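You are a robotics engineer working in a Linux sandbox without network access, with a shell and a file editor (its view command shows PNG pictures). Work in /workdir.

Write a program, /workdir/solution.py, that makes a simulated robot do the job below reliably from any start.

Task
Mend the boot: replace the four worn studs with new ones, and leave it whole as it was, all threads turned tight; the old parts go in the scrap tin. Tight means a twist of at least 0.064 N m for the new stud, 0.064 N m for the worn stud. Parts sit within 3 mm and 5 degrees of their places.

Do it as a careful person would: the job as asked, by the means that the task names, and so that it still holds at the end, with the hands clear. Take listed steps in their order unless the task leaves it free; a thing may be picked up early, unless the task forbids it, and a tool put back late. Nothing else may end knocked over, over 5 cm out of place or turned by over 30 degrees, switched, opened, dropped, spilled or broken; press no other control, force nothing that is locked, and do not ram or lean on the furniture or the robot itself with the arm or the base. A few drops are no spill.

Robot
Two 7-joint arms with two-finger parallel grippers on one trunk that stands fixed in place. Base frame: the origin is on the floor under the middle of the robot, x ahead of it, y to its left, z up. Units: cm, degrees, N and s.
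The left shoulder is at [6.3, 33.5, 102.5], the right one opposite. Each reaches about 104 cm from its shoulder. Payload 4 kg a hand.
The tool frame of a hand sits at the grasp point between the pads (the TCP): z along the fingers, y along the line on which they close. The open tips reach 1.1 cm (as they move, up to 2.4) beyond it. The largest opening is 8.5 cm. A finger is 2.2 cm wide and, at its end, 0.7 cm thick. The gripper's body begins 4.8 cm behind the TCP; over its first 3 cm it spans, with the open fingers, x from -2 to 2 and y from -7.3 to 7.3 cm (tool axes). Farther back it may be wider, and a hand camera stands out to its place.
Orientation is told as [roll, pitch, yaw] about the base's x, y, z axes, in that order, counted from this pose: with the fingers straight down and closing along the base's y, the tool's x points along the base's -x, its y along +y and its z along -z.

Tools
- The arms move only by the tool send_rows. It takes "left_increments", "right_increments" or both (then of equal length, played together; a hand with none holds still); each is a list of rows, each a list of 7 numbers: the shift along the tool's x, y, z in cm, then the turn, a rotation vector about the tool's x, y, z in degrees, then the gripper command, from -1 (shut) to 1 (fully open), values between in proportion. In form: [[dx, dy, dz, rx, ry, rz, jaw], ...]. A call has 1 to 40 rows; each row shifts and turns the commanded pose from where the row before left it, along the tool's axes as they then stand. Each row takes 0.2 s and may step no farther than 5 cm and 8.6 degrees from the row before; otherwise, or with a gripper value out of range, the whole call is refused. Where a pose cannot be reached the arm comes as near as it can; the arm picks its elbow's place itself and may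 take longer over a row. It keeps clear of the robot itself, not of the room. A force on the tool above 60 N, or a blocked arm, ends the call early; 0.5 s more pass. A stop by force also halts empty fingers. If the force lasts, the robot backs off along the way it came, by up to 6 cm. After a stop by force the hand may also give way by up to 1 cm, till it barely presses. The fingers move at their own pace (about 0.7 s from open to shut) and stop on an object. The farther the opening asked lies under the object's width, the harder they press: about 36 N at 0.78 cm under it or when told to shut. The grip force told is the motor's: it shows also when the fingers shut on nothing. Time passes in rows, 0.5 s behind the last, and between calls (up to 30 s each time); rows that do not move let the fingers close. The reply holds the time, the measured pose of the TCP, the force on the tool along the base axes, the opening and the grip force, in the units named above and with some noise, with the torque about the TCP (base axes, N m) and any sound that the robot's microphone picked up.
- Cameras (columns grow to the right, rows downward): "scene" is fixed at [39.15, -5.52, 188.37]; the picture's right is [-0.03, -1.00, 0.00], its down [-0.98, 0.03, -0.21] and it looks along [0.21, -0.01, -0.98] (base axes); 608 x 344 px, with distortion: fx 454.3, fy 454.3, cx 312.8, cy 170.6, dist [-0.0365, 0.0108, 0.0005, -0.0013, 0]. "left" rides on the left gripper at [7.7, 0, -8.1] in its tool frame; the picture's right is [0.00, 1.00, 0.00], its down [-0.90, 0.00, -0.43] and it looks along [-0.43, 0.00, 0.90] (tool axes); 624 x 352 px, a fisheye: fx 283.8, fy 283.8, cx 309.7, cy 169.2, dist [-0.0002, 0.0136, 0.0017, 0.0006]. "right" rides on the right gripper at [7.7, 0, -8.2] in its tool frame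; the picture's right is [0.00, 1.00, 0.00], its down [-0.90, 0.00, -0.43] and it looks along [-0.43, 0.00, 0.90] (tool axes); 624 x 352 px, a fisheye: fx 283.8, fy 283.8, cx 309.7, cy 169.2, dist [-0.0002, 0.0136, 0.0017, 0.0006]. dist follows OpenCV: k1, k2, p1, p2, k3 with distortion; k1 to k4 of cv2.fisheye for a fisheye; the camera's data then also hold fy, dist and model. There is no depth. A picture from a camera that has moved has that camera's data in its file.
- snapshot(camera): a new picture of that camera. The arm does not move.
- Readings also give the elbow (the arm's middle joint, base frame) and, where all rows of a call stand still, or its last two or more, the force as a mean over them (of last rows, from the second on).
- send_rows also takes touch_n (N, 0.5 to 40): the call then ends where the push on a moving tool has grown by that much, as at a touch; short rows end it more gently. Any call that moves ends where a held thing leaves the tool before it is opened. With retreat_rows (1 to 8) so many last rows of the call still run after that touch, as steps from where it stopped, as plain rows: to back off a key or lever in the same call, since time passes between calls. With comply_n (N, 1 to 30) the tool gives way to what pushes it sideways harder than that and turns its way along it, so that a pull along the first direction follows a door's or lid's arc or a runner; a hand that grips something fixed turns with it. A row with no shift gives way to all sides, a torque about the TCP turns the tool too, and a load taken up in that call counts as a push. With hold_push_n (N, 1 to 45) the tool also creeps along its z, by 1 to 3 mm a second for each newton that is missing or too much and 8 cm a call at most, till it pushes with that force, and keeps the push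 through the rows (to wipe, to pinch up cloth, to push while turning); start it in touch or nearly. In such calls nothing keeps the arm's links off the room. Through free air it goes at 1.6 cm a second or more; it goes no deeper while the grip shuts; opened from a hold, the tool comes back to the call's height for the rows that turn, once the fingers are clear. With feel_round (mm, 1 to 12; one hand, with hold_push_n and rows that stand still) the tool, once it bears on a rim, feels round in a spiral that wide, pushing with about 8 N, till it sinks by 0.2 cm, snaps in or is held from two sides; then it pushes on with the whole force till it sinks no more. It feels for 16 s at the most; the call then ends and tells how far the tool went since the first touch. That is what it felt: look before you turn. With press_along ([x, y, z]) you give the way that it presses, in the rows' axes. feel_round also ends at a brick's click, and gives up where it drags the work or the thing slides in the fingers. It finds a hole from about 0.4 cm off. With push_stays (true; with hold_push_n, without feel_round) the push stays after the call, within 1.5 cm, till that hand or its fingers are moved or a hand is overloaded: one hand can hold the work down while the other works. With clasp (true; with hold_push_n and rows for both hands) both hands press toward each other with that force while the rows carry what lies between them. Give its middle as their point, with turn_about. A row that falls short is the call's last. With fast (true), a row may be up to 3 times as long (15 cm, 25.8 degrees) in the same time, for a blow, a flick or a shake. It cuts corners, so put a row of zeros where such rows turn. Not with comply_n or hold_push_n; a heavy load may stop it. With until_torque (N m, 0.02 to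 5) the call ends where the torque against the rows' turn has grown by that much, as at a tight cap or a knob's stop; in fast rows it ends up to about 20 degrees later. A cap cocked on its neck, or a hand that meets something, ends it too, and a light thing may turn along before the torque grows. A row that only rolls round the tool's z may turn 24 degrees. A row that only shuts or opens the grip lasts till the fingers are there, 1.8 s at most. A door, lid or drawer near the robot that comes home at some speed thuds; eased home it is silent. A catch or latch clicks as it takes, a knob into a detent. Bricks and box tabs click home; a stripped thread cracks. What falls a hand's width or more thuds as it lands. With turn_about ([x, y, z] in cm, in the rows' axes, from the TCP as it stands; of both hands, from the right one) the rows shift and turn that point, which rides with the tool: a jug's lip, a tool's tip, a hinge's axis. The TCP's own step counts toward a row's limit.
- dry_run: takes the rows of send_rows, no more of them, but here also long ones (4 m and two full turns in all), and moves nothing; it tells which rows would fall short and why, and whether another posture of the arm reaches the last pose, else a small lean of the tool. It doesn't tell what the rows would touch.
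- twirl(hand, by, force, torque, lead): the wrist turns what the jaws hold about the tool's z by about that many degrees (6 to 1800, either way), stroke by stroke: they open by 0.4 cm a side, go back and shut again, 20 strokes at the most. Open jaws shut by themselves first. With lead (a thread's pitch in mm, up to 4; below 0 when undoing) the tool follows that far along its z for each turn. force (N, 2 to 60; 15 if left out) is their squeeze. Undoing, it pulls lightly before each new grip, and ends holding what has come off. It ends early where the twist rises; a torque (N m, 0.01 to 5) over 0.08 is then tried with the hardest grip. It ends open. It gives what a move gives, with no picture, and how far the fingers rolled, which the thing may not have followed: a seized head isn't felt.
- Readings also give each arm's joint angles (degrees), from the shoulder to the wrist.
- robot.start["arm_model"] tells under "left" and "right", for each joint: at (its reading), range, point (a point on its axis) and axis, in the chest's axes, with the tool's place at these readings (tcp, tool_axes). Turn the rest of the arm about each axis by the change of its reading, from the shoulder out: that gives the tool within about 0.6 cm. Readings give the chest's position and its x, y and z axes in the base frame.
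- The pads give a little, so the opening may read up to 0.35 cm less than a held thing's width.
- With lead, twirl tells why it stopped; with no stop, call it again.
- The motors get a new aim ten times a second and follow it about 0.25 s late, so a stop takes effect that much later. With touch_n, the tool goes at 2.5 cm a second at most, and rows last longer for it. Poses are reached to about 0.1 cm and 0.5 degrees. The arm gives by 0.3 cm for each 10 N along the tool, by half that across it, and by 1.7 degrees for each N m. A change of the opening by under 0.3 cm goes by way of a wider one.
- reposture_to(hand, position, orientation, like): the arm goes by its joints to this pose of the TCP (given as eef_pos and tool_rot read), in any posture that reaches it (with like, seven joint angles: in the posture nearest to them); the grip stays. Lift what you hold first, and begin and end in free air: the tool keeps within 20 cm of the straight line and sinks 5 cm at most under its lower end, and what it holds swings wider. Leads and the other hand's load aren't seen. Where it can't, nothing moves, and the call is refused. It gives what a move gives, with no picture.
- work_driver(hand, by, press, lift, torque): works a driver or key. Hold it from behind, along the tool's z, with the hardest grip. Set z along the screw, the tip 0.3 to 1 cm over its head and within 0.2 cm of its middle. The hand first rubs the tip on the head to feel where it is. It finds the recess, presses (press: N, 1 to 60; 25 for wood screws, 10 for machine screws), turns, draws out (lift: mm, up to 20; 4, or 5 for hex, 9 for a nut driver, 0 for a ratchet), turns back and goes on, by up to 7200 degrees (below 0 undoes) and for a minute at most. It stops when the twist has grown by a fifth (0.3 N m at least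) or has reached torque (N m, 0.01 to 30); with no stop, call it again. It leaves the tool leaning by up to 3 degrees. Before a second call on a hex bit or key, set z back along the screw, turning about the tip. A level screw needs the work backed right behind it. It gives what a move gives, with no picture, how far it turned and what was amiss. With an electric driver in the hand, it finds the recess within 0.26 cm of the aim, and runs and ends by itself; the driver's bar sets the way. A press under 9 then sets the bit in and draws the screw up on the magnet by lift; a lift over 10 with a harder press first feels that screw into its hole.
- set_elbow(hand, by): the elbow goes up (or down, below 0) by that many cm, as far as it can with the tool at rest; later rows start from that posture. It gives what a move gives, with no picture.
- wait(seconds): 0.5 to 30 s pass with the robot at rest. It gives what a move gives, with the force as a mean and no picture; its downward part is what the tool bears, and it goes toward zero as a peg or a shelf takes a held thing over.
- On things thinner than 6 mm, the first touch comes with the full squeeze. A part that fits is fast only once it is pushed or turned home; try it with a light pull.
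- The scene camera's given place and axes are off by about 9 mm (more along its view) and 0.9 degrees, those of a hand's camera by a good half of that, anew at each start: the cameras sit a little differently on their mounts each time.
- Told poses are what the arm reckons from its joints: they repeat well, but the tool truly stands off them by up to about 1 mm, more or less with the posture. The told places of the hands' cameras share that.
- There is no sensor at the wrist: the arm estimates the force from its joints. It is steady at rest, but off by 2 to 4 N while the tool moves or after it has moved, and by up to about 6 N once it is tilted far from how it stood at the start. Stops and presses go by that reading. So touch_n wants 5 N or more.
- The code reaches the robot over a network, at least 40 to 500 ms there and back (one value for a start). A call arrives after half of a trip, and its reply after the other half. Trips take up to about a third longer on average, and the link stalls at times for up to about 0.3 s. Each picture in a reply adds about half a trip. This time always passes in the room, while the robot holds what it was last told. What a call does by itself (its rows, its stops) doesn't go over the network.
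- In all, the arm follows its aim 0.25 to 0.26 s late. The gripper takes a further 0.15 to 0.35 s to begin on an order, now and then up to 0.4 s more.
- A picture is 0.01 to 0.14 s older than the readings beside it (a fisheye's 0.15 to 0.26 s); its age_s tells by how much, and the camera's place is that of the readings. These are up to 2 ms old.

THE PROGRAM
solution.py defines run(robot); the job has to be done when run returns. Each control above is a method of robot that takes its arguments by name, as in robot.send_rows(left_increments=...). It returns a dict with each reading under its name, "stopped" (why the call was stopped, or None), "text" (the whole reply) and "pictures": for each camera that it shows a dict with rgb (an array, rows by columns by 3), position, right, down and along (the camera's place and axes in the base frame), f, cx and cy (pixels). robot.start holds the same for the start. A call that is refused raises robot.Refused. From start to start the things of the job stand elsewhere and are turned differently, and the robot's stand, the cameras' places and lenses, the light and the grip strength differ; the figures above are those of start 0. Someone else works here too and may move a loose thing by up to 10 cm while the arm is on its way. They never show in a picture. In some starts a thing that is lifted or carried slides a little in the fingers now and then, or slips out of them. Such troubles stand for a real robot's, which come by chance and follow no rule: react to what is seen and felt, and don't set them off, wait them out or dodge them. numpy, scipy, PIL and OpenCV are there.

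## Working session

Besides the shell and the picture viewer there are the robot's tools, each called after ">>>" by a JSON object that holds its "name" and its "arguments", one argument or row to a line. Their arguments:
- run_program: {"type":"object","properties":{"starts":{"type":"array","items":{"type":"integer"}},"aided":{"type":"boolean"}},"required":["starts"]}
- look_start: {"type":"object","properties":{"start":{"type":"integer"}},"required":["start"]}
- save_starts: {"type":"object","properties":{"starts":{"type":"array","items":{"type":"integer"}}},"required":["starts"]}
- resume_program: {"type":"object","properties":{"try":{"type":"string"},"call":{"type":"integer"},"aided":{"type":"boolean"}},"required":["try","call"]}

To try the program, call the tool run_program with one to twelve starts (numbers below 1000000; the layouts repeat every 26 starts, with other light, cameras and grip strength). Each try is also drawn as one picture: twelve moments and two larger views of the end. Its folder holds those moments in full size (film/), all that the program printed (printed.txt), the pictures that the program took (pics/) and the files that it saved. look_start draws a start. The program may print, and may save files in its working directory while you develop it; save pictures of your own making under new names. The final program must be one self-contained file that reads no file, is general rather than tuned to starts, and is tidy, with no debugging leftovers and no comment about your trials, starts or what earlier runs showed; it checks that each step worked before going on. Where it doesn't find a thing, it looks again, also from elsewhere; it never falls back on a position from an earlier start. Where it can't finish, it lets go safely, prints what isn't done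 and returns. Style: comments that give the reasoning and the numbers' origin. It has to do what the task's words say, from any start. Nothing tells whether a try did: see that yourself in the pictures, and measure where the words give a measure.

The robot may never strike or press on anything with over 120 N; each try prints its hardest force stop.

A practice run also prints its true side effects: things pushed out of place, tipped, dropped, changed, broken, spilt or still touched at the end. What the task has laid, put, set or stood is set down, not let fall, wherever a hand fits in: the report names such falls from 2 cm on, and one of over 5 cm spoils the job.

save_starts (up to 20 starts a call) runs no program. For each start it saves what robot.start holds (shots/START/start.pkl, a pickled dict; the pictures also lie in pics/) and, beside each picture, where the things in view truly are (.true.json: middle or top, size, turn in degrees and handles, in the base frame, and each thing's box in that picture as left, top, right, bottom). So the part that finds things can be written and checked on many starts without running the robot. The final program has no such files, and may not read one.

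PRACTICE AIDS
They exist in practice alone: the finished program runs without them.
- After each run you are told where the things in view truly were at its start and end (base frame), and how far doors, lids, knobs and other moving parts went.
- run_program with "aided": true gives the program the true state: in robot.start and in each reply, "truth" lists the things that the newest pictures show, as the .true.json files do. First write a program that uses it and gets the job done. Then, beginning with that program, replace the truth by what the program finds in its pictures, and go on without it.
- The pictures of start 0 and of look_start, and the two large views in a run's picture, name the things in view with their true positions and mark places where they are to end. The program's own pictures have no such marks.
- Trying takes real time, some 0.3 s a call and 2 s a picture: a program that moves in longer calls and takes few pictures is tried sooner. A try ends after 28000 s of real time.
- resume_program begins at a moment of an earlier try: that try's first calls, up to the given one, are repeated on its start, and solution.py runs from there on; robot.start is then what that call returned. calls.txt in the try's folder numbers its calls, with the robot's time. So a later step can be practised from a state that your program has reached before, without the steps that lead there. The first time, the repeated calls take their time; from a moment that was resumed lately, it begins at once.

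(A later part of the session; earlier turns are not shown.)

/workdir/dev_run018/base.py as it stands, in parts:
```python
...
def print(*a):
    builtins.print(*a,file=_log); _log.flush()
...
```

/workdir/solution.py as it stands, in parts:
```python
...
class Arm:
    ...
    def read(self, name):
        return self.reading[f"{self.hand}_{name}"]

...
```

```bash
cd /workdir && sed -n 900,1400p solution.py
```

```text
        peaks = (strength == ndimage.maximum_filter(strength, 15)) & (strength > 0.3)
        grey = sums[4] < 0.09 * sums[0]
        return [Blob(*blob, worn=False) for blob in zip(points[peaks], strength[peaks], grey[peaks])]

    def brown_things(self, views, behind):
        """Brown blobs of a worn stud's size that were not there at first. By brightness it hardly shows."""
        maps = [self.map_of(view, BLOB, behind) for view in views]
        brown = sum(shown & is_brown(rgb) for rgb, shown in maps) > 0.45 * sum(shown for _, shown in maps)
        if self.brown_before is None:
            # The daubers' mottled wood breaks up into patches that differ from look to look: hence 2 cm all round.
            specks = ndimage.uniform_filter(brown.astype(np.float32), 7) < 0.3
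            self.brown_before = ndimage.distance_transform_edt(specks) * self.CELL < 2
        return [Blob(np.append(cells.mean(0), self.level + BLOB), new=False)
                for cells in self.patches(brown & ~self.brown_before, 1.0) if length_of(cells) < 3.8]

    def things_on(self, views, faces, colour, behind):
        """Patches of a stud's size on these level faces which in most views are not of their colour, or much darker."""
        def morphed(mask, how, size):
            disc = cv2.getStructuringElement(cv2.MORPH_ELLIPSE, [2 * int(size / 2 / self.CELL) + 1] * 2)
            return cv2.morphologyEx(mask.astype(np.uint8), how, disc) > 0

        level, odd, seen = faces[0].high + BLOB, 0, 0
        for view in views:
            rgb, shown = self.map_of(view, level - self.level, behind, faces)
            bright = rgb.sum(-1)
            plain = colour(rgb) & (bright > 0.5 * np.median(bright[shown] if shown.any() else bright))
            # Only holes and notches in the colour count; anything else may lie beyond the face's edge.
            shown &= morphed(plain, cv2.MORPH_CLOSE, 3.5)
            odd, seen = odd + (shown & ~plain), seen + shown
        # The stitches round the sole and the holes in the block are narrower than a stud.
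        found = self.patches(morphed(odd > 0.45 * seen, cv2.MORPH_OPEN, 0.9), 1.0)
        # Steel there takes on the colour of what it lies on, so the blob may be of either kind.
        return [Blob(np.append(cells.mean(0), level)) for cells in found]

    def survey(self, views):
        """Find the tin, the block and all loose studs afresh."""
        self.tin = self.square_in(views, is_green, TIN, TIN_RIM) or self.tin
        self.block = self.square_in(views, is_wood, BLOCK, BLOCK_TOP) or self.block
        self.leaflet = self.leaflet or self.leaflet_in(views)
        boot = self.boot + self.fitted()
        large = boot + list(filter(None, (self.tin, self.block, self.leaflet)))
        self.things = self.small_things(views, large) + self.brown_things(views, large)
        # A stud that has slipped out of the fingers may also lie on the sole or on the block.
        sole = self.origin[2] - BOSS
        faces = [Solid(post.middle, sole, sole, post.radius - 0.5) for post in self.boot]
        studs = [solid for solid in self.fitted() if solid.high > self.origin[2] + 1]
        self.things += self.things_on(views, faces, is_bluish, studs)
        if self.block:
            face = Solid(self.block.middle, self.block.high, self.block.high, 0.0, self.block.half, self.block.yaw)
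            self.things += self.things_on(views, [face], is_wood, boot)

    def worn_stud(self, views, place, level):
        """The loose worn stud near this place; its doubt is how far (cm) the views disagree.

        It is as high as it is wide, so however it lies the middle of its brown patch is all that is needed.
        """
        middles, off = [], np.linalg.norm((self.ground - place)[..., :2], axis=-1)
        for view in views:
            rgb, shown = self.map_of(view, level + 0.8 - self.level)
            brown, bright, near = is_brown(rgb) & shown, rgb.sum(-1), shown & (off < 5)
            if self.block and self.block.beside(place) < 4 and (brown & near).sum() * self.CELL ** 2 > 7:
                # The block's wood is brown too, but twice as light.
                brown &= bright < 0.65 * np.percentile(bright[brown & near], 80)
            for cells in self.patches(brown & near, 1.0):
                if np.linalg.norm(cells.mean(0) - place[:2]) < 2:
                    # A worn stud is no lighter than the bench; the daubers' wood is half as light again, or more.
                    if length_of(cells) > 4 or np.median(bright[brown & (off < 2.5)]) > 1.3 * np.median(bright[shown]):
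                        raise Trouble("the brown thing is too long or too light for a worn stud")
                    middles.append(cells.mean(0))
                    break
        if len(middles) < 2:
            raise Trouble("no worn stud is there")
        return Stud(middles[-1], level, doubt=np.linalg.norm(middles[-1] - middles[0]) / 2, worn=True)

    def forget(self, place):
        self.things = [blob for blob in self.things if np.linalg.norm(flat(blob.place - place)) > 1.5]

    def obstacles(self, but=None):
        """All that stands on the bench, but for that stud and what it rests on. Of the tin only the walls count."""
        solids = list(filter(None, (*self.fitted(), self.jack, self.block, self.leaflet)))
        if not (but and self.on_boot(but.middle)):
            solids += self.boot
        for k in range(4 if self.tin else 0):
            yaw = self.tin.yaw + 90 * k
            solids.append(Solid(self.tin.middle + heading(yaw) * (TIN / 2 - 0.2), self.tin.low, self.tin.high,
                                0.4, (0, TIN / 2), yaw))
        # A stud that lies reaches 1.3 cm from its middle, one that stands is 2.6 cm high.
        solids += [Solid(blob.place, blob.place[2] - BLOB, blob.place[2] - BLOB + 2.7, 1.2) for blob in self.things
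                   if blob.strength > FAINT and (but is None or np.linalg.norm(flat(blob.place - but.middle)) > 1.5)]
        return [solid for solid in solids if but is None or solid.high > but.level + 0.4]


@functools.cache
def hand_points(opening):
    """Points all over the hand when it is open to take a stud: in tool axes, from between the fingertips."""
    # Boxes as ranges of x, of y and of the distance back from the tips, measured in pictures of the hand.
    pad = opening / 2, opening / 2 + FINGER
    boxes = [((-PAD, PAD), pad, (0, 3.7)), ((-PAD, PAD), (-pad[1], -pad[0]), (0, 3.7)),             # the fingers
             ((-1.4, 1.4), (-4.5, 4.5), (3.7, 6)), ((-2, 2), (-5.8, 5.8), (6, 7.2)),                # their links
             ((-2, 2), (-6.7, 6.7), (7.2, 11)), ((-5.7, -3.3), (-2, 2), (10.4, 14)),                # the body
             ((4, 10.6), (-1.6, 1.6), (10.3, 13.5)), ((4, 8.7), (-4.6, 4.6), (16, 22))]             # the camera
    points = []
    for box in boxes:
        step = 0.6 if box[2][0] == 0 else 1.3
        points += itertools.product(*(np.linspace(a, b, int(np.ceil((b - a) / step)) + 1) for a, b in box))
    for back in np.arange(12, 38, 2.0):
        points += list(RING[::2] * (4.0 if back < 15 else 5.2) + back * UP)
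    return np.array(points) * [1, 1, -1]


def clearance(poses, solids, opening=LOOSE):
    """The least gap between the hand, in any of these poses, and the solids; gaps over 2 cm count as 2."""
    points = np.vstack([tip + hand_points(opening) @ axes.T for tip, axes in poses])
    return min(solid.gap(points[points[:, 2] < solid.high + 2]).min(initial=2.0) for solid in solids)


def forearm_clearance(arm, tip, axes, solids):
    """The same for the forearm, 11 cm thick, at its lowest: on the line from the wrist to the shoulder."""
    wrist = tip - arm.hand_length * axes[:, 2]
    points = wrist + np.outer(np.arange(0, 30, 3), unit(arm.shoulder - wrist))
    return min(solid.gap(points).min() for solid in solids) - 5.5


# ---------------------------------------------------------------- planning

LEAN = 39           # leaned farther, the pads' corners meet the bench before they are well round a collar
DEPTH = 0.3         # the tips go this far past the collar's middle and so cover nearly all of it
LEAD = 0.08 / 360   # the thread's pitch is 0.8 mm: cm for each degree
THREAD = 2070       # degrees from the thread's start to its seat


class Strokes:
    """Turning a stud about its upright axis, from -1 to 1 of half a stroke; that way undoes it.

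    A seat at the end of the arm's reach is worked with the wrist leaned toward the shoulder and
    swung round the stud like a crank. The pads lean in their own plane, so they still lie flat on it.
    """

    def __init__(self, arm, seat, lean, half):
        self.arm, self.yaw, self.lean, self.half, self.whole = arm, arm.facing(seat), lean, half, 2 * half
        # How much lower than its middle a leaned pad is at the rim of the boss.
        self.corner = PAD / 2 * np.sin(np.radians(lean))

    def pose(self, middle, share):
        axes = tool_axes(self.yaw + share * self.half, self.lean)
        return middle + DEPTH * axes[:, 2], axes

    def sweep(self, middle, start, end, rise=0.0):
        # A row may turn 24 degrees if it only rolls, else 8.6.
        count = int(np.ceil(abs(end - start) * self.half / (8.4 if self.lean else 23.0)))
        poses = [self.pose(middle + t * rise * UP, start + t * (end - start)) for t in np.linspace(0, 1, count + 1)]
        stopped = self.arm.send(self.arm.line(*poses[0]) + poses[1:], rest=1)
        if stopped or abs(wrap(yaw_of(self.arm.axes) - self.yaw - end * self.half)) > 15:
            self.arm.take_aim()
            raise Trouble(f"the wrist did not get round ({stopped or 'out of reach'})")


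def strokes_at(arm, seat):
    """The least leaned strokes with which that arm can work this seat, or None."""
    # Beyond 120 degrees either way the last joint nears its stop and the tool wanders.
    for lean, half in ((0, 120), (6, 70), (9, 65), (12, 55)):
        strokes = Strokes(arm, seat, lean, half)
        if all(arm.reaches(*strokes.pose(seat + COLLAR * UP, share)) for share in (-1, 0, 1)):
            return strokes
    return None


def way_through(arm, bench, poses):
    """A way in steps of 1.5 cm through these poses, the first of which is at travelling height."""
    tip, axes = poses[0]
    # The hand travels upright, and well in front of the leaflet's top.
    top = tip - bench.axes[:, 1] * max(0, bench.uv(tip)[1] - 9)
    start = top, arm.leaned_to_reach(top, tool_axes(yaw_of(axes)))
    return [start] + arm.through(poses, 1.5, start)


def plain_ways(arm, bench, tip, axes):
    """Ways from travelling height to that pose: straight down, along the fingers, or in from the side."""
    rise = bench.origin[2] + TRAVEL - tip[2]
    aside = 8 * unit(flat(tip - bench.at(np.clip(bench.uv(tip)[0], -16, 6), 0)))
    for shifts in ([rise * UP], [rise * axes[:, 2] / axes[2, 2]], [rise * UP + aside, 3 * UP + aside, 3 * UP]):
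        yield way_through(arm, bench, [(tip + shift, axes) for shift in (*shifts, 0)])


def winding_way(arm, bench, room, tip, axes):
    """A way into a tight corner, found from its end upward: each step is the one that leaves most room."""
    def roomiest(steps):
        steps = [(at, arm.leaned_to_reach(at, turned)) for at, turned in steps]
        return max(steps, key=lambda pose: np.round(min(room([pose]), 1.0), 2))

    poses = [(tip, axes)]
    while tip[2] < bench.origin[2] + TRAVEL - 0.5:
        # Round the stud the fingers can only move in the plane of the pads.
        low = len(poses) < 4
        shifts = [k * flat(axes[:, 0]) for k in (0, -0.5, 0.5, -1, 1)] if low else [0 * UP, *RING[::4]]
        turns = [np.eye(3)] + [turn(axis, 3) for axis in (*RING[::9], UP, -UP) if not low]
        tip = roomiest((tip + 0.8 * UP + shift, axes) for shift in shifts)[0]
        tip, axes = roomiest((tip, spin @ axes) for spin in turns)
        poses.append((tip, axes))
    return way_through(arm, bench, poses[::-1])


def best_way(arm, bench, solids, options, least_gap=-0.25, opening=LOOSE):
    """Of options (cost, poses, note), the one that is best with its clearance counted in: (way, note), or None.

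    The way leads to the option's first pose; any others are poses that the hand will need there next.
    An option is only looked into further while, by all that is known of it so far, it is the best one.
    """
    def room(poses):
        return clearance(poses, solids, opening) if all(arm.reaches(*pose) for pose in poses) else -np.inf

    order, windings = itertools.count(), 12
    queue = sorted((cost, next(order), "pose", np.inf, (cost, poses, note)) for cost, poses, note in options)
    while queue:
        _, _, stage, there, (cost, poses, note) = heapq.heappop(queue)
        if stage == "done":
            return poses, note
        found = []
        if stage == "pose":
            gap = room(poses)
            if gap >= least_gap:
                found.append((0.0, "plain", min(gap, forearm_clearance(arm, *poses[0], solids)), poses))
        elif stage == "plain":
            found.append((1.0, "winding", there, poses))
            for way in plain_ways(arm, bench, *poses[0]):
                gap = min(there, room(way))
                # A way that is about as wide as its end is taken at once.
                found.append((-0.1, "done", gap, way))
                if gap > there - 0.1:
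                    break
        elif windings:
            windings -= 1
            way = winding_way(arm, bench, room, *poses[0])
            found.append((0.9, "done", min(there, room(way)), way))
        for extra, stage, gap, poses in found:
            if gap >= least_gap:
                heapq.heappush(queue, (cost + extra + tightness(gap), next(order), stage, gap, (cost, poses, note)))
    return None


def tightness(gap):
    """The cost of a narrow gap. The solids hold a margin of about 0.3 cm, so one just under 0 is a last resort."""
    return max(0.0, 1.0 - gap) + 20 * max(0.0, 0.15 - gap)


@dataclasses.dataclass
class Hold:
    """How a stud is held."""

    tilt: float                 # against the fingers
    rest: float = UPRIGHT       # the tilt at which it can be set down again
    sideways: float = 0.0       # the hand's lean across the pads
    aside: float = 0.0          # how far the pads' middle is beside the stud's
    depth: float = DEPTH        # and their tips past it
    opening: float = LOOSE      # at which the fingers are free of it
    ready: bool = False         # whether it can go straight on to the boot or the tin

    def pose(self, middle, yaw, tilt):
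        """The hand's pose that has the stud at that place and tilt."""
        axes = tool_axes(yaw, tilt - self.tilt, self.sideways)
        return middle + axes @ [self.aside, 0, self.depth], axes

    def deepest(self, tilt):
        """How far the tips can pass the middle of a stud at that tilt before a pad is 0.7 mm from the bench."""
        lean, sideways = np.radians([tilt - self.tilt, self.sideways])
        x, y, z = np.sin(lean), np.cos(lean) * np.sin(sideways), np.cos(lean) * np.cos(sideways)
        corner = PAD * abs(x) + (self.opening / 2 + FINGER) * abs(y)
        return (rest_height(abs(tilt)) + self.aside * x - corner - 0.07) / z


def grasps(arm, stud, wanted, leans, skews=(0,), sideways_leans=(0,), asides=(0,), opening=LOOSE):
    """The options for taking a stud; to go straight on to the boot it must stand and be held at a wanted lean.

    A stud that lies is stood up in steps: taken with the hand leaned one way, set down with it leaned
    the other. One that can only be taken askew, or leaned very far, is first moved as it is.
    """
    if stud.tilt in (UPRIGHT, HEADSTAND):
        turns = [(arm.facing(stud.middle, roll), stud.tilt, 0, abs(roll) / 300) for roll in range(-150, 151, 10)]
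    else:
        turns = [(stud.toward + flip + skew, sign * stud.tilt, skew, 0)
                 for flip, sign in ((0, 1), (180, -1)) for skew in skews]
    for lean, sideways, aside, (yaw, tilt, skew, cost) in itertools.product(leans, sideways_leans, asides, turns):
        squarely = not (skew or sideways or aside)
        rests = [sign * rest for rest in (UPRIGHT, SLANTED, LYING) for sign in (1, -1)
                 if squarely and rest < abs(tilt) and abs(sign * rest - tilt + lean) <= LEAN]
        hold = Hold(tilt - lean, (rests + [tilt])[0], sideways, aside, opening=opening)
        if stud.worn:
            hold.ready, hold.depth = bool(wanted), min(0.8, hold.deepest(tilt))
            cost += (abs(lean) + abs(sideways)) / 20 + abs(aside)
        elif tilt == UPRIGHT and lean in wanted and squarely:
            hold.ready = True
        else:
            hold.depth = min(0.45, hold.deepest(tilt), hold.deepest(hold.rest))
            cost += 3 + abs(hold.rest) / 20 + max(abs(lean), abs(hold.rest - hold.tilt)) / 20
            # Pads hold best flat on the collar, and next best on the two ends.
            cost += min(abs(skew), 110 - abs(skew)) / 25 + abs(sideways) / 8 + abs(aside)
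        if hold.depth > 0.08:
            # The middle of its length is 0.25 cm from the collar's.
            middle = stud.middle + 0.25 * abs(np.sin(np.radians(skew))) * heading(stud.toward)
            yield cost, [hold.pose(middle, yaw, tilt)], hold


def plan_pick(arm, bench, stud, wanted):
    """How to take this stud: (way, hold), or None. Squarely if there is room, else a little askew, else anyhow."""
    solids = bench.obstacles(but=stud)
    # Beyond -42 degrees the camera comes down on the bench, beyond 54 the gripper's body. The sole is not as flat.
    leans = range(-12, 13, 3) if bench.on_boot(stud.middle) else range(-42, 55, 3)
    askew = grasps(arm, stud, wanted, leans, (0, -12, 12, -25, 25), range(-16, 17, 4))
    opening = WIDE if stud.tilt in (SLANTED, LYING) else LOOSE
    anyhow = grasps(arm, stud, wanted, leans[::2], range(-90, 90, 15), range(-16, 17, 8), (0, -0.6, 0.6), opening)
    return (best_way(arm, bench, solids, grasps(arm, stud, wanted, leans), least_gap=0.2)
            or best_way(arm, bench, solids, askew, least_gap=0.0 if opening == WIDE else -0.25)
            or best_way(arm, bench, solids, anyhow, opening=opening))


def plan_rest(arm, taker, bench, hold, place):
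    """Where on the open bench this arm can set down a stud from that place so that the taker gets at it well.

    Returns (way, the stud as it will rest), or None.
    """
    solids, options = bench.obstacles(), []
    spots = np.array([bench.at(u, v) for u in range(-21, 45, 3) for v in range(-12, 10, 3)])
    room = np.min([solid.gap(spots + UP) for solid in solids], axis=0)
    for (spot, free), roll in itertools.product(zip(spots, room), (-110, -80, -40, 0, 40, 80, 110)):
        far = np.linalg.norm(flat(spot - taker.shoulder))
        # A stud that topples rolls round in a circle of some 3 cm. Across the taker's arm, leaning takes no reach.
        if free > 3 and 30 < far < taker.reach - 4:
            yaw = arm.facing(spot, roll)
            stud = Stud(spot, arm.seats[0, 2] - JACK, yaw + 180 * (hold.rest < 0), abs(hold.rest))
            poses = [hold.pose(stud.middle, yaw, hold.rest)]
            if arm is taker:
                # It will be taken again at the lean that stands it up farthest.
                axes = tool_axes(yaw, np.clip(hold.rest, 3 - LEAN, LEAN - 3))
                poses.append((stud.middle + 0.2 * axes[:, 2], axes))
            cost = np.linalg.norm(flat(spot - place)) / 40 + max(0, 7 - free) / 2 + abs(bench.uv(spot)[1] + 3) / 15
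            options.append((cost + max(0, far - taker.reach + 10) / 3 + 0.5 * (abs(roll) < 80), poses, stud))
    return best_way(arm, bench, solids, options, opening=hold.opening)


def plan_scrap(arm, bench, taken):
    """A way to the tin's floor, away from the patches of it that are already taken: (way, that place), or None."""
    options = []
    for x, y in itertools.product((-2.5, 0, 2.5), repeat=2):
        spot = bench.tin.middle + bench.tin.axes @ [x, y, TIN_FLOOR]
        crowded = max([0.0] + [2.5 - np.linalg.norm(spot[:2] - cells, axis=1).min() for cells in taken])
        for roll, lean in itertools.product((0, -25, 25, -50, 50, -90, 90), range(0, LEAN, 6)):
            # The stem ends 0.8 cm beyond the tips; it is let go 0.5 cm over the floor.
            pose = spot + 1.3 * UP, tool_axes(arm.facing(spot, roll), lean)
            options.append((2 * crowded + lean / 12 + abs(roll) / 100, [pose], spot))
    return best_way(arm, bench, bench.obstacles(), options)


# ---------------------------------------------------------------- the job

# Poses round the worn studs that pin a camera's mount down: roll, lean, and cm outward, across and up.
CALIBRATION = [(110, 0, -4, 3, 7), (60, 20, -3, 0, 5), (0, 0, -4, -3, 4),
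               (0, 25, -3, 0, 4), (-60, 0, -5, 0, 8), (-110, -20, -4, 0, 5)]
# Lookouts round the boot from which the whole bench and the sole are seen: u, v and lean.
LOOKOUTS = [(4, -17, 0), (-16, -16, 0), (-28, -2, 10), (-12, 9, 12), (-4, -3, 0), (8, 9, 12), (28, 8, 12), (28, -10, 0)]
# Twice the 0.064 N m that counts as tight, since the wrist only estimates its twist.
TORQUE = 0.13
SEAT_NAMES = ["near middle", "far middle", "near toe", "far toe"]


class Job:

    def __init__(self, robot):
        self.robot = robot
        # A picture that shows nothing of use can upset a fit; like any mishap that calls for another go.
        self.mishaps = Trouble, robot.Refused, ValueError, IndexError, cv2.error
        self.arms = [Arm(robot, "right"), Arm(robot, "left")]
        self.arm = None         # the arm that is over the bench; the other one is parked
        self.way = []           # the poses by which it came down from travelling height
        self.load = None        # how it holds a loose stud, if it does
        self.bench = None
        self.clutter = []       # blobs that were on the bench from the start
        self.tried = []         # places where a stud has been looked for already
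        self.astray = False     # whether a stud has got away
        self.undone = [0] * 4   # degrees by which each worn stud has been turned out
        self.driven = [0] * 4   # and each new one in
        self.scrapped = 0       # how many worn studs are in the tin
        self.attempt = 0        # how often the step in hand has failed
        self.upset = False      # whether the last step broke off

    # -- getting about

    @staticmethod
    def parking(arm):
        """Beside the trunk, out of the other arm's way and well over the bench."""
        place = arm.shoulder + [12, -25 * arm.side, 10]
        return place, tool_axes(arm.facing(place, 110))

    def park(self):
        """Every plan reckons with the elbow being up. With the arm parked, putting it up hardly moves the hand."""
        arm = self.arm
        self.back_off()
        with contextlib.suppress(Trouble):
            arm.go(*self.parking(arm))
        if arm.twisted() or np.linalg.norm(arm.tip - self.parking(arm)[0]) > 3:
            arm.reposture(*self.parking(arm))

    def use(self, arm):
        if self.arm and (self.arm is not arm or arm.twisted() and not self.load and not self.way):
            self.park()
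        self.arm = arm

    def rise(self, height):
        """Back along the way by which the hand came down, till it is so high over its end."""
        higher = [pose for pose in self.way[::-1] if self.arm.tip[2] + 0.3 < pose[0][2] < self.way[-1][0][2] + height]
        if higher:
            self.arm.follow(higher)

    def back_off(self):
        """Up to travelling height: back along the hand's way or, from the boot, straight up."""
        tip, axes = self.arm.aim
        if self.way:
            self.rise(np.inf)
        elif self.bench and tip[2] < self.bench.origin[2] + TRAVEL - 1:
            self.arm.go(flat(tip) + (self.bench.origin[2] + TRAVEL) * UP, axes)
        self.way = []

    def come_down(self, way, height, opening=None):
        """Along that way till the hand is so high over its end; by a clear short cut if it is low already."""
        arm = self.arm
        upper = [pose for pose in way if pose[0][2] >= way[-1][0][2] + height - 0.01] or way[:1]
        cut = arm.line(*upper[-1], 1.5) if self.way else []
        # A held stud hangs up to 1.5 cm beyond the tips.
        swept = cut + [(tip - 1.5 * UP, axes) for tip, axes in cut if self.load]
        clear = cut and clearance(swept, self.bench.obstacles()) > 0.3 and all(arm.reaches(*pose) for pose in cut)
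        if clear or len(cut) == 1:
            upper = upper[-1:]
        else:
            self.back_off()
            arm.go(*way[0], opening)
        self.way = way
        arm.follow(upper, opening, rest=2)

    def creep_down(self, height):
        """On along the way, gently, till the hand is so high over its end."""
        lower = [pose for pose in self.way if self.way[-1][0][2] + height - 0.01 <= pose[0][2] < self.arm.tip[2] - 0.3]
        if lower:
            self.arm.follow(lower, gently=True)

    def look_from(self, tip, axes):
        self.arm.go(tip, axes, rest=2)
        return self.arm.look()

    def close(self):
        self.arm.grip(FIRM)
        self.check_held()

    def holding(self):
        # A stud reads 1.7 to 1.8 cm between the pads, or up to 2.1 if it is caught aslant.
        return self.arm.opening <= FIRM and self.arm.width > FIRM + 0.25

    def check_held(self):
        if not self.holding():
            raise Trouble("there is no stud between the fingers")

    def let_go(self):
        self.arm.send([], self.load.opening if self.load else LOOSE, rest=2)
        self.load = None

    # -- finding things

    def find_boot(self):
        """The four worn studs' seats, to within a centimetre or two."""
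        views = [View(picture) for picture in self.robot.start["pictures"].values()]
        # The arms may start with their elbows anywhere; from here on they have them up.
        for arm in self.arms:
            arm.reposture(*self.parking(arm))
        self.arm = None
        views.append(View(self.robot.snapshot(camera="scene")["pictures"]["scene"]))
        soles = sorted((sole for view in views for sole in soles_in(view, SEAT_LEVEL)), key=lambda sole: sole[0])
        guesses = [place for _, place in soles if place[0] > 33][:3]
        # If no picture shows it, search where a bench can be: ahead of the robot and to both sides.
        guesses += [55 * heading(a) + SEAT_LEVEL * UP for a in (0, 40, -40)]
        for guess in guesses:
            # The toe, and with it the work, lies to the right of the sole's middle.
            self.use(min(self.arms, key=lambda arm: np.linalg.norm(guess - [0, 10, 0] - arm.shoulder)))
            for roll in (60, -30, 10):
                view = self.look_from(guess + 15 * UP, tool_axes(self.arm.facing(guess, roll)))
                for four in itertools.combinations(seats_in(view, SEAT_LEVEL, WORN), 4):
                    seats, _, miss = boot_axes(four)
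                    if miss < 0.6:
                        return seats
                soles = [sole for sole in soles_in(view, SEAT_LEVEL) if sole[1][0] > 33]
                if not soles:
                    break
                guess = min(soles, key=lambda sole: sole[0])[1]
        raise Trouble("no boot with four worn studs was found")

    def calibrate(self, arm, seats):
        """Measure the seats and this arm's camera together: the sockets are only 0.5 cm wide."""
        self.use(arm)
        middle, views = seats.mean(0), []
        frame = turn(UP, bearing(middle - arm.shoulder))
        mirrored = [(-roll, lean, out, -across, up + 2) for roll, lean, out, across, up in CALIBRATION]
        for poses in (CALIBRATION, mirrored):
            for roll, lean, *offset in poses:
                tip = middle + frame @ offset
```

```bash
cd /workdir && sed -n 1400,1900p solution.py
```

```text
                tip = middle + frame @ offset
                axes = arm.leaned_to_reach(tip, tool_axes(arm.facing(tip, roll), lean))
                if arm.reaches(tip, axes):
                    # The arm may stop short to keep clear of the robot; the other poses will do.
                    with contextlib.suppress(Trouble):
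                        views.append(self.look_from(tip, axes))
            if len(views) < 5:
                continue
            mount, fitted, miss = calibrate(views, seats)
            if miss < 0.4:
                arm.mount, arm.seats = mount, boot_axes(fitted)[0]
                return

    def survey(self):
        """Look over the bench and the sole; after each mishap from other places."""
        self.back_off()
        bench, views, shift = self.bench, [], (0, 6, -6)[self.attempt % 3]
        lookouts = LOOKOUTS if bench.uv(self.arm.tip)[0] < 15 else LOOKOUTS[::-1]
        for u, v, lean in lookouts:
            tip, axes = bench.at(u + shift, v, JACK + TRAVEL + 1), tool_axes(bench.yaw - 90, lean)
            if self.arm.reaches(tip, self.arm.leaned_to_reach(tip, axes)):
                with contextlib.suppress(Trouble):
                    views.append(self.look_from(tip, axes))
        if not views:
            raise Trouble("no lookout could be reached")
        bench.survey(views)

    def likeliest(self, worn):
        """The place of the blob that is most likely a loose stud of that kind."""
        def near(place, others):
            return sum(np.linalg.norm(place - other) < 1.5 for other in others)

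        def odds(blob):
            u, v = self.bench.uv(blob.place)
            raised = blob.place[2] > self.bench.level + BLOB + 0.5
            # The new studs belong round the jack and the block; behind the heel are polish tins and daubers.
            outside = not (-21 < u < 44 and -16 < v < (14.5 if u < 0 else 17))
            share = (0.5 if outside else 1) * 0.6 ** near(blob.place, self.tried)
            if (worn or raised or outside) and near(blob.place, self.clutter):
                share *= 0.1
            if raised:
                # Only a stud that got away can be up there, and then it may be in the way.
                share *= 1.5 if self.astray else 0.5
            return share * min(blob.strength, 2.5)

        blobs = [blob for blob in self.bench.things if (blob.worn if worn else blob.new)]
        if not blobs:
            raise Trouble(f"no loose {'worn' if worn else 'new'} stud was found")
        return max(blobs, key=odds).place

    def strokes_for(self, index, place):
        """The strokes for this seat, by the arm that has to lean least there and at that place."""
        def cost(strokes):
            arm = strokes.arm
            lean = angle_between(arm.leaned_to_reach(place, FINGERS_DOWN)[:, 2], -UP)
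            return 2 * strokes.lean + lean + (0 if arm is self.arm else 8)

        able = [strokes_at(arm, arm.seats[index]) for arm in self.arms if arm.seats is not None]
        if not any(able):
            raise Trouble("neither arm can work this seat")
        return min(filter(None, able), key=cost)

    def over_seat(self, strokes, index, share):
        """Pictures from over a seat, pose after pose. The hand stands back, so the camera looks past its load."""
        self.use(strokes.arm)
        self.back_off()
        home = self.arm.seats[index]
        axes = strokes.pose(home, share)[1]
        for back, side in ((1.5, 0), (3, 3), (3, -3)):
            yield self.look_from(home + (TRAVEL - 0.5) * UP - back * flat(axes[:, 0]) + side * axes[:, 1], axes)

    def find_seat(self, strokes, index, share, profile, raised=0.0, within=1.5):
        """Where the worn stud or the socket of that seat is now, or None: the boot has some play on its jack."""
        home = strokes.arm.seats[index]
        for view in self.over_seat(strokes, index, share):
            for seat in seats_in(view, home[2] + raised, profile):
                if np.linalg.norm(flat(seat - home)) < within:
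                    return seat - raised * UP
        return None

    # -- loose studs

    def plan_for(self, stud, taker, wanted):
        """How to take a stud: (arm, way, hold). If the arm that needs it cannot, the other one is to pass it on."""
        for arm in sorted(self.arms, key=lambda arm: arm is not taker):
            plan = arm.seats is not None and plan_pick(arm, self.bench, stud, wanted if arm is taker else ())
            if plan:
                return arm, *plan
        raise Trouble("no way to the stud is clear")

    def inspect(self, stud, levels, taker, wanted):
        """Come down over where a stud is thought to be, till its pose is known: (stud, way, hold)."""
        bench, aslant, close, agreed = self.bench, [], [], False
        for _ in range(5):
            arm, way, hold = self.plan_for(stud, taker, wanted)
            if arm is self.arm and agreed:
                return stud, way, hold
            if arm is not self.arm or not close:
                self.use(arm)
                aslant, close = self.look_aslant(way, stud), []
            self.come_down(way, 2.4, LOOSE)
            close = close[-1:] + [arm.look()]
            # Each arm has its own small error in height.
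            measure, error = bench.worn_stud if stud.worn else examine, arm.seats[0, 2] - bench.origin[2]
            fits = [measure(aslant + close, stud.middle, level + error) for level in levels]
            seen = min(fits, key=lambda fit: fit.doubt)
            if seen.doubt > DOUBT or any(solid.gap(seen.middle) < 0 for solid in bench.fitted()):
                raise Trouble("no loose stud is there")
            stud, agreed = seen, seen.agrees_with(stud)
        raise Trouble("the pictures of the stud do not agree")

    def look_aslant(self, way, stud):
        """Pictures from part of the way down and off to either side: from one side alone, poses look too much alike."""
        self.come_down(way, 6.5, LOOSE)
        arm, solids, others, views = self.arm, self.bench.obstacles(), self.bench.obstacles(but=stud), []
        tip, axes = arm.aim
        for side in (1, -1):
            for back, out in ((6, 9), (7, 5), (3, 4), (0, 5), (4 + side * 3, 0)):
                aside = tip - back * flat(axes[:, 0]) + side * out * flat(axes[:, 1])
                sight = np.linspace(aside + axes @ CAMERA, stud.middle, 16)[:-2]
                if (arm.reaches(aside, axes) and clearance(arm.line(aside, axes, 1.5), solids) > 0.8
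                        and min(solid.gap(sight).min() for solid in others) > 0.2):
                    views.append(self.look_from(aside, axes))
                    arm.go(tip, axes)
                    break
        return views or [self.look_from(tip, axes)]

    def pick(self, way, hold):
        self.come_down(way, 2.4, hold.opening)
        self.creep_down(0.3)
        for pose in way[-2:]:
            self.arm.settle(*pose, gently=True)
        self.close()
        self.load = hold
        self.rise(7.0)
        self.check_held()

    def set_down(self, way):
        arm, (tip, axes) = self.arm, way[-1]
        self.come_down(way, 4.5)
        self.check_held()
        self.creep_down(0.7)
        arm.settle(tip + 0.4 * UP, axes, gently=True)
        # 1 mm past where it should touch: the arm gives by that much for 3 N.
        arm.send([(tip + z * UP, axes) for z in (0.25, 0.1, 0.0, -0.1)], rest=2)
        self.let_go()
        self.rise(7.0)

    def put_aside(self):
        """Set the held stud down on the open bench."""
        plan = plan_rest(self.arm, self.arm, self.bench, self.load, self.arm.tip)
        if not plan:
            raise Trouble("there is no room to set the stud down")
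        self.set_down(plan[0])

    def fetch(self, index=None):
        """Get a loose stud into the hand: a worn one, or a new one in line with the strokes for that seat.

        Returns those strokes.
        """
        bench, worn = self.bench, index is None
        if self.attempt % 4 == 3:
            # Now and then the other arm has a look: it reaches other lookouts.
            self.use(max((arm for arm in self.arms if arm.seats is not None), key=lambda arm: arm is not self.arm))
        self.survey()
        place = self.likeliest(worn)
        self.tried.append(place)
        levels = bench.levels_at(place)
        stud = Stud(place, levels[0], worn=worn)
        strokes = None if worn else self.strokes_for(index, place)
        taker, wanted = (self.arm, (0,)) if worn else (strokes.arm, (strokes.lean,))
        for _ in range(8):
            stud, way, hold = self.inspect(stud, levels, taker, wanted)
            bench.forget(stud.middle)
            rest = hold.ready or plan_rest(self.arm, taker, bench, hold, stud.middle)
            if not rest:
                raise Trouble("there is no room to set the stud down")
            self.pick(way, hold)
            if hold.ready:
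                return strokes
            self.set_down(rest[0])
            stud, levels = rest[1], [bench.level]
            stud.worn = worn
            bench.things.append(Blob(flat(stud.middle) + (bench.level + BLOB) * UP))
        raise Trouble("the stud does not stay standing")

    # -- the worn studs

    def unscrew(self, index):
        """Turn a worn stud out and lift it off; also one that has slipped and fallen back into its socket."""
        bench = self.bench
        strokes = self.strokes_for(index, bench.tin.middle + 2 * UP)
        arm, home = strokes.arm, strokes.arm.seats[index]
        arm.grip(LOOSE)
        was_out = bench.state[index] == "empty"
        seat = self.find_seat(strokes, index, -1, WORN, LEAD * min(self.undone[index], THREAD), 0.7 if was_out else 1.5)
        if seat is None:
            if not was_out and self.find_seat(strokes, index, -1, SOCKET) is None:
                raise Trouble("the worn stud was not seen in its seat")
            bench.state[index], self.astray = "empty", True
            return

        def grip_at(seat):
            # At first the tips end 0.17 cm over the socket's boss; the stud stands 1.07 cm over it.
            return seat + (0.17 + DEPTH + strokes.corner + LEAD * min(self.undone[index], THREAD)) * UP

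        arm.settle(*strokes.pose(grip_at(seat) + 1.5 * UP, -1))
        arm.settle(*strokes.pose(grip_at(seat), -1), gently=True)
        for _ in range(int(1.5 * THREAD / strokes.whole)):
            self.close()
            seat = self.homeward(seat, home)
            strokes.sweep(grip_at(seat), -1, 1, LEAD * strokes.whole)
            self.undone[index] += strokes.whole
            if self.undone[index] >= THREAD + 80 and self.comes_free(seat):
                bench.state[index], self.load = "empty", Hold(-strokes.lean)
                self.back_off()
                return
            arm.grip(LOOSE)
            strokes.sweep(grip_at(seat), 1, -1)
            arm.trim()
        raise Trouble("the worn stud did not come free")

    @staticmethod
    def homeward(seat, home):
        """A step of at most 1 mm back to where the boot first stood, so that its small shifts do not add up."""
        off = flat(home - seat)
        return seat + unit(off) * min(0.1, np.linalg.norm(off))

    def comes_free(self, seat):
        """Lift the held stud a little. The boot is too light to be felt, but is seen to follow if it hangs on."""
        arm = self.arm
        before = arm.look()
        arm.send([(arm.aim[0] + 0.25 * k * UP, arm.aim[1]) for k in (1, 2)], rest=2)
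        self.check_held()
        follows = boot_follows(before, arm.look(), seat)
        if follows > 0.35:
            arm.send([(arm.aim[0] - 0.25 * k * UP, arm.aim[1]) for k in (1, 2)], rest=1)
        return follows <= 0.35

    def look_at_tin(self):
        """Find the tin afresh, for someone may have moved it. Returns the brown patches in it."""
        bench, arm = self.bench, self.arm
        self.back_off()
        # The fingers may hide a part of it, so each new attempt begins with another pose.
        poses = [(0, -3), (0, -9), (50, -5), (-50, 0)]
        for roll, out in poses[self.attempt % 4:] + [(None, 0)]:
            if roll is None:
                self.survey()
            tip = bench.tin.middle + (JACK + TRAVEL) * UP + out * unit(flat(bench.tin.middle - arm.shoulder))
            view = self.look_from(tip, tool_axes(arm.facing(tip, roll or 0), 10))
            tin = bench.square_in([view], is_green, TIN, TIN_RIM)
            if tin:
                bench.tin = tin
                rgb, shown = bench.map_of(view, TIN_FLOOR + 0.8, bench.boot)
                return bench.patches(shown & is_brown(rgb) & (tin.beside(bench.ground) < 0), 0.7)
        raise Trouble("the scrap tin was not found")

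    def tin_surrounds(self, spot):
        """Whether the tin is still round that spot. Its floor may glare, so the outline of its green is what counts."""
        rgb, shown = self.bench.map_of(self.arm.look(), TIN_RIM / 2)
        green = self.bench.patches(is_green(rgb) & shown, 3)
        return bool(green) and cv2.pointPolygonTest(cv2.convexHull(np.vstack(green)), spot[:2].tolist(), True) > 1

    def count_in_tin(self):
        """How many worn studs the tin shows. Each covers 1.5 to 2.1 square cm; those that touch make one patch."""
        return sum(max(1, round(len(cells) * Bench.CELL ** 2 / 1.8)) for cells in self.look_at_tin())

    def scrap(self):
        """Lay the worn stud that the hand holds in the tin."""
        arm, bench = self.arm, self.bench
        for _ in range(4):
            taken = self.look_at_tin()
            self.check_held()
            plan = plan_scrap(arm, bench, taken)
            if not plan:
                continue
            way, spot = plan
            self.come_down(way, TIN_RIM)
            if self.tin_surrounds(spot):
                self.creep_down(0.0)
                self.check_held()
                self.let_go()
                return
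        raise Trouble("no way into the scrap tin was found")

    def remove(self, index):
        """Take that worn stud off the boot and see to it that it ends in the tin, even if it slips on the way."""
        self.unscrew(index)
        # One that has slipped may have fallen into the tin.
        if not self.load and self.count_in_tin() <= self.scrapped:
            self.fetch()
        if self.load:
            self.scrap()
            if self.count_in_tin() <= self.scrapped:
                raise Trouble("the worn stud is not seen in the tin")
        self.scrapped += 1

    # -- the new studs

    def insert(self, index):
        """Fetch a new stud and stand it in that socket. Returns the strokes and the seat, with the stud still held."""
        strokes = self.fetch(index)
        arm, seat = self.arm, self.find_seat(strokes, index, 1, SOCKET)
        self.check_held()
        self.bench.state[index], self.driven[index] = "loose", 0
        if seat is None:
            raise Trouble("the socket was not seen empty")
        # The stem's foot meets the thread 0.1 cm under the rim; 0.15 cm farther the arm presses with 2 to 4 N.
        middle = seat + (COLLAR - 0.25) * UP
        arm.settle(*strokes.pose(middle + 0.7 * UP, 1))
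        arm.send([strokes.pose(middle + z * UP, 1) for z in (0.5, 0.35, 0.2, 0.1, 0.0)], rest=2)
        self.load = None
        self.check_held()
        return strokes, seat

    def take_up(self, index):
        """After a mishap: grip the new stud that stands in this seat. Returns (strokes, seat), or None."""
        strokes = self.strokes_for(index, self.bench.seats[index])
        arm, home = strokes.arm, strokes.arm.seats[index]
        arm.grip(LOOSE)
        if self.find_seat(strokes, index, 1, SOCKET) is not None:
            return None
        views = [next(self.over_seat(strokes, index, share)) for share in (1, 0, -1)]
        stud = examine(views, home, home[2] - 0.2 - LEAD * min(self.driven[index], THREAD))
        if stud.tilt != UPRIGHT or stud.doubt > DOUBT or np.linalg.norm(flat(stud.middle - home)) > 0.7:
            return None
        seat = flat(stud.middle) + home[2] * UP
        middle = self.drive_grip(strokes, index, seat)
        arm.go(*strokes.pose(seat + TRAVEL * UP, 1))
        arm.settle(*strokes.pose(middle + 2.3 * UP, 1))
        arm.settle(*strokes.pose(middle, 1), gently=True)
        self.close()
        return strokes, seat

    def drive_grip(self, strokes, index, seat):
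        """Where to grip a new stud as it goes in: at its collar, but with the tips 0.25 cm clear of the boss."""
        return seat + max(COLLAR - 0.25 - LEAD * self.driven[index], 0.25 + DEPTH + strokes.corner) * UP

    def drive(self, strokes, index, seat):
        """Turn the held stud nearly home. Own strokes are quick, but do not feel the seat.

        The twirl does, but only with the fingers in line with the stud; so leaned strokes
        go all the way, and their pads slip on the stud once it is seated.
        """
        arm = self.arm
        far = THREAD + 300 if strokes.lean else THREAD - 160
        while self.driven[index] < far:
            # For the first turns it is pressed down a little, so that the thread catches.
            press = 0.05 if 0 < self.driven[index] < 600 else 0.0
            if self.driven[index] > 600:
                seat = self.homeward(seat, arm.seats[index])
            strokes.sweep(self.drive_grip(strokes, index, seat) - press * UP, 1, -1, -LEAD * strokes.whole)
            self.driven[index] += strokes.whole
            arm.grip(LOOSE)
            more = self.driven[index] < far
            strokes.sweep(self.drive_grip(strokes, index, seat), -1, 1 if more else 0.3)
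            arm.trim()
            if more:
                self.close()
        return seat

    def twirl(self, by):
        """Tighten by at most so many degrees. Returns whether the twist rose to TORQUE."""
        arm = self.arm
        arm.call("twirl", hand=arm.hand, by=by, force=15, torque=TORQUE, lead=3600 * LEAD)
        arm.take_aim()
        arm.opening = LOOSE
        return "torque asked for" in arm.reading["text"]

    def tighten(self, strokes, middle):
        """Turn till the twist rises, then a stroke in which the pads slip on the seated stud, then test it again."""
        arm = self.arm
        for _ in range(4):
            rose = strokes.lean or self.twirl(600)
            arm.settle(*strokes.pose(middle, 40 / strokes.half), LOOSE)
            self.close()
            strokes.sweep(middle, 40 / strokes.half, -20 / strokes.half)
            arm.grip(LOOSE)
            if rose and self.twirl(40):
                return
        raise Trouble("the new stud does not get tight")

    def fit(self, index):
        """Put a new stud into that seat and turn it tight."""
        state = self.bench.state
        if state[index] == "worn":
            raise Trouble("the worn stud is still there")
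        grasp = state[index] == "loose" and self.take_up(index)
        if state[index] == "loose" and not grasp:
            state[index], self.astray = "empty", True
        strokes, seat = grasp or self.insert(index)
        seat = self.drive(strokes, index, seat)
        self.tighten(strokes, self.drive_grip(strokes, index, seat))
        state[index] = "tight"
        self.back_off()

    # -- all of it

    def prepare(self):
        seats = self.find_boot()
        # The arm that can work the seats comes last, and so stays over the bench.
        for arm in sorted(self.arms, key=lambda arm: (any(strokes_at(arm, seat) for seat in seats), arm is self.arm)):
            # An arm that is too far from the boot to work it may still have to pass a stud on.
            if np.linalg.norm(flat(seats.mean(0) - arm.shoulder)) < arm.reach + 10:
                self.calibrate(arm, seats)
        ready = [arm for arm in self.arms if arm.seats is not None]
        if not ready:
            raise Trouble("the seats could not be measured from any arm")
        self.use(self.arm if self.arm in ready else ready[0])
        bench = self.bench = Bench(self.arm.seats)
        for arm in sorted(ready, key=lambda arm: arm is not self.arm):
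            self.use(arm)
            self.survey()
            self.clutter += [blob.place for blob in bench.things]
            if bench.tin:
                return
        raise Trouble("the scrap tin was not found")

    def last_look(self):
        """A seat that shows its socket has no stud, whatever was felt."""
        bench = self.bench
        self.back_off()
        view = self.look_from(bench.at(-4, -3, JACK + TRAVEL + 1), tool_axes(bench.yaw - 90))
        for socket, index in itertools.product(seats_in(view, bench.origin[2], SOCKET), range(4)):
            if np.linalg.norm(flat(socket - bench.seats[index])) < 0.7:
                bench.state[index] = "empty"

    def recover(self):
        """After a mishap: end with an empty hand at travelling height, and drop nothing on the way."""
        if not self.arm:
            return
        self.arm.take_aim()
        # Fingers that have lost their stud need a moment to shut.
        self.arm.send([], rest=4)
        if self.load and self.holding():
            self.back_off()
            self.put_aside()
        self.astray |= bool(self.load)
        self.let_go()
        self.back_off()
        self.upset = False

    def persist(self, name, step, *arguments):
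        """Try a step, which goes on from where it has got, up to ten times. Returns whether it worked."""
        for attempt in range(10):
            self.attempt = attempt
            try:
                if self.upset:
                    self.recover()
                step(*arguments)
                return True
            except self.mishaps as mishap:
                self.upset = True
                print(f"{name}: {mishap}")
        return False

    def leave(self):
        """Let go safely and park the arm."""
        for _ in range(3):
            try:
                self.recover()
                self.use(None)
                return
            except self.mishaps as mishap:
                print(f"Clearing away: {mishap}")

    def report(self):
        if not self.bench:
            print("Not done: no stud has been changed.")
            return
        words = {"worn": "still has its worn stud", "empty": "has no stud", "loose": "has a stud that is not tight"}
        faults = [f"the {name} seat {words[state]}"
                  for name, state in zip(SEAT_NAMES, self.bench.state) if state != "tight"]
        if self.scrapped < 4:
            faults.append(f"only {self.scrapped} of the worn studs are in the tin")
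        if faults:
            print("Not done: " + "; ".join(faults) + ".")
        else:
            print("Done: four new studs are tight and the four worn ones are in the tin.")


def run(robot):
    job = Job(robot)
    try:
        if job.persist("Finding the boot", job.prepare):
            # The low worn studs all go first, which leaves room for the fingers.
            # The leaflet has the middle pair before the toe pair.
            for index, name in enumerate(SEAT_NAMES):
                job.persist(f"Removing the {name} stud", job.remove, index)
            for index, name in enumerate(SEAT_NAMES):
                job.persist(f"Fitting the {name} stud", job.fit, index)
            job.persist("Looking the boot over", job.last_look)
    finally:
        job.leave()
        job.report()
```

```bash
cd /workdir; python - <<'E'
import ast,re,collections
src=open('solution.py').read()
t=ast.parse(src)
defs=set()
for n in ast.walk(t):
    if isinstance(n,(ast.FunctionDef,ast.ClassDef)): defs.add(n.name)
for n in t.body:
    if isinstance(n,ast.Assign):
        for x in ast.walk(n.targets[0]):
            if isinstance(x,ast.Name): defs.add(x.id)
    if isinstance(n,ast.Import):
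        for a in n.names: defs.add(a.asname or a.name)
    if isinstance(n,ast.ImportFrom):
        for a in n.names: defs.add(a.asname or a.name)
c=collections.Counter(re.findall(r'\w+',src))
print('unused',[d for d in defs if c[d]<2])
import builtins,symtable
def und(st,glob):
    out=[]
    for s in st.get_symbols():
        if s.is_global() and s.is_referenced() and s.get_name() not in glob and not hasattr(builtins,s.get_name()): out.append(s.get_name())
    for ch in st.get_children(): out+=und(ch,glob)
    return out
st=symtable.symtable(src,'s','exec')
print('undefined',und(st,{s.get_name() for s in st.get_symbols() if s.is_assigned() or s.is_imported() or s.is_namespace()}))
E
```

```text
unused ['run']
undefined []
```

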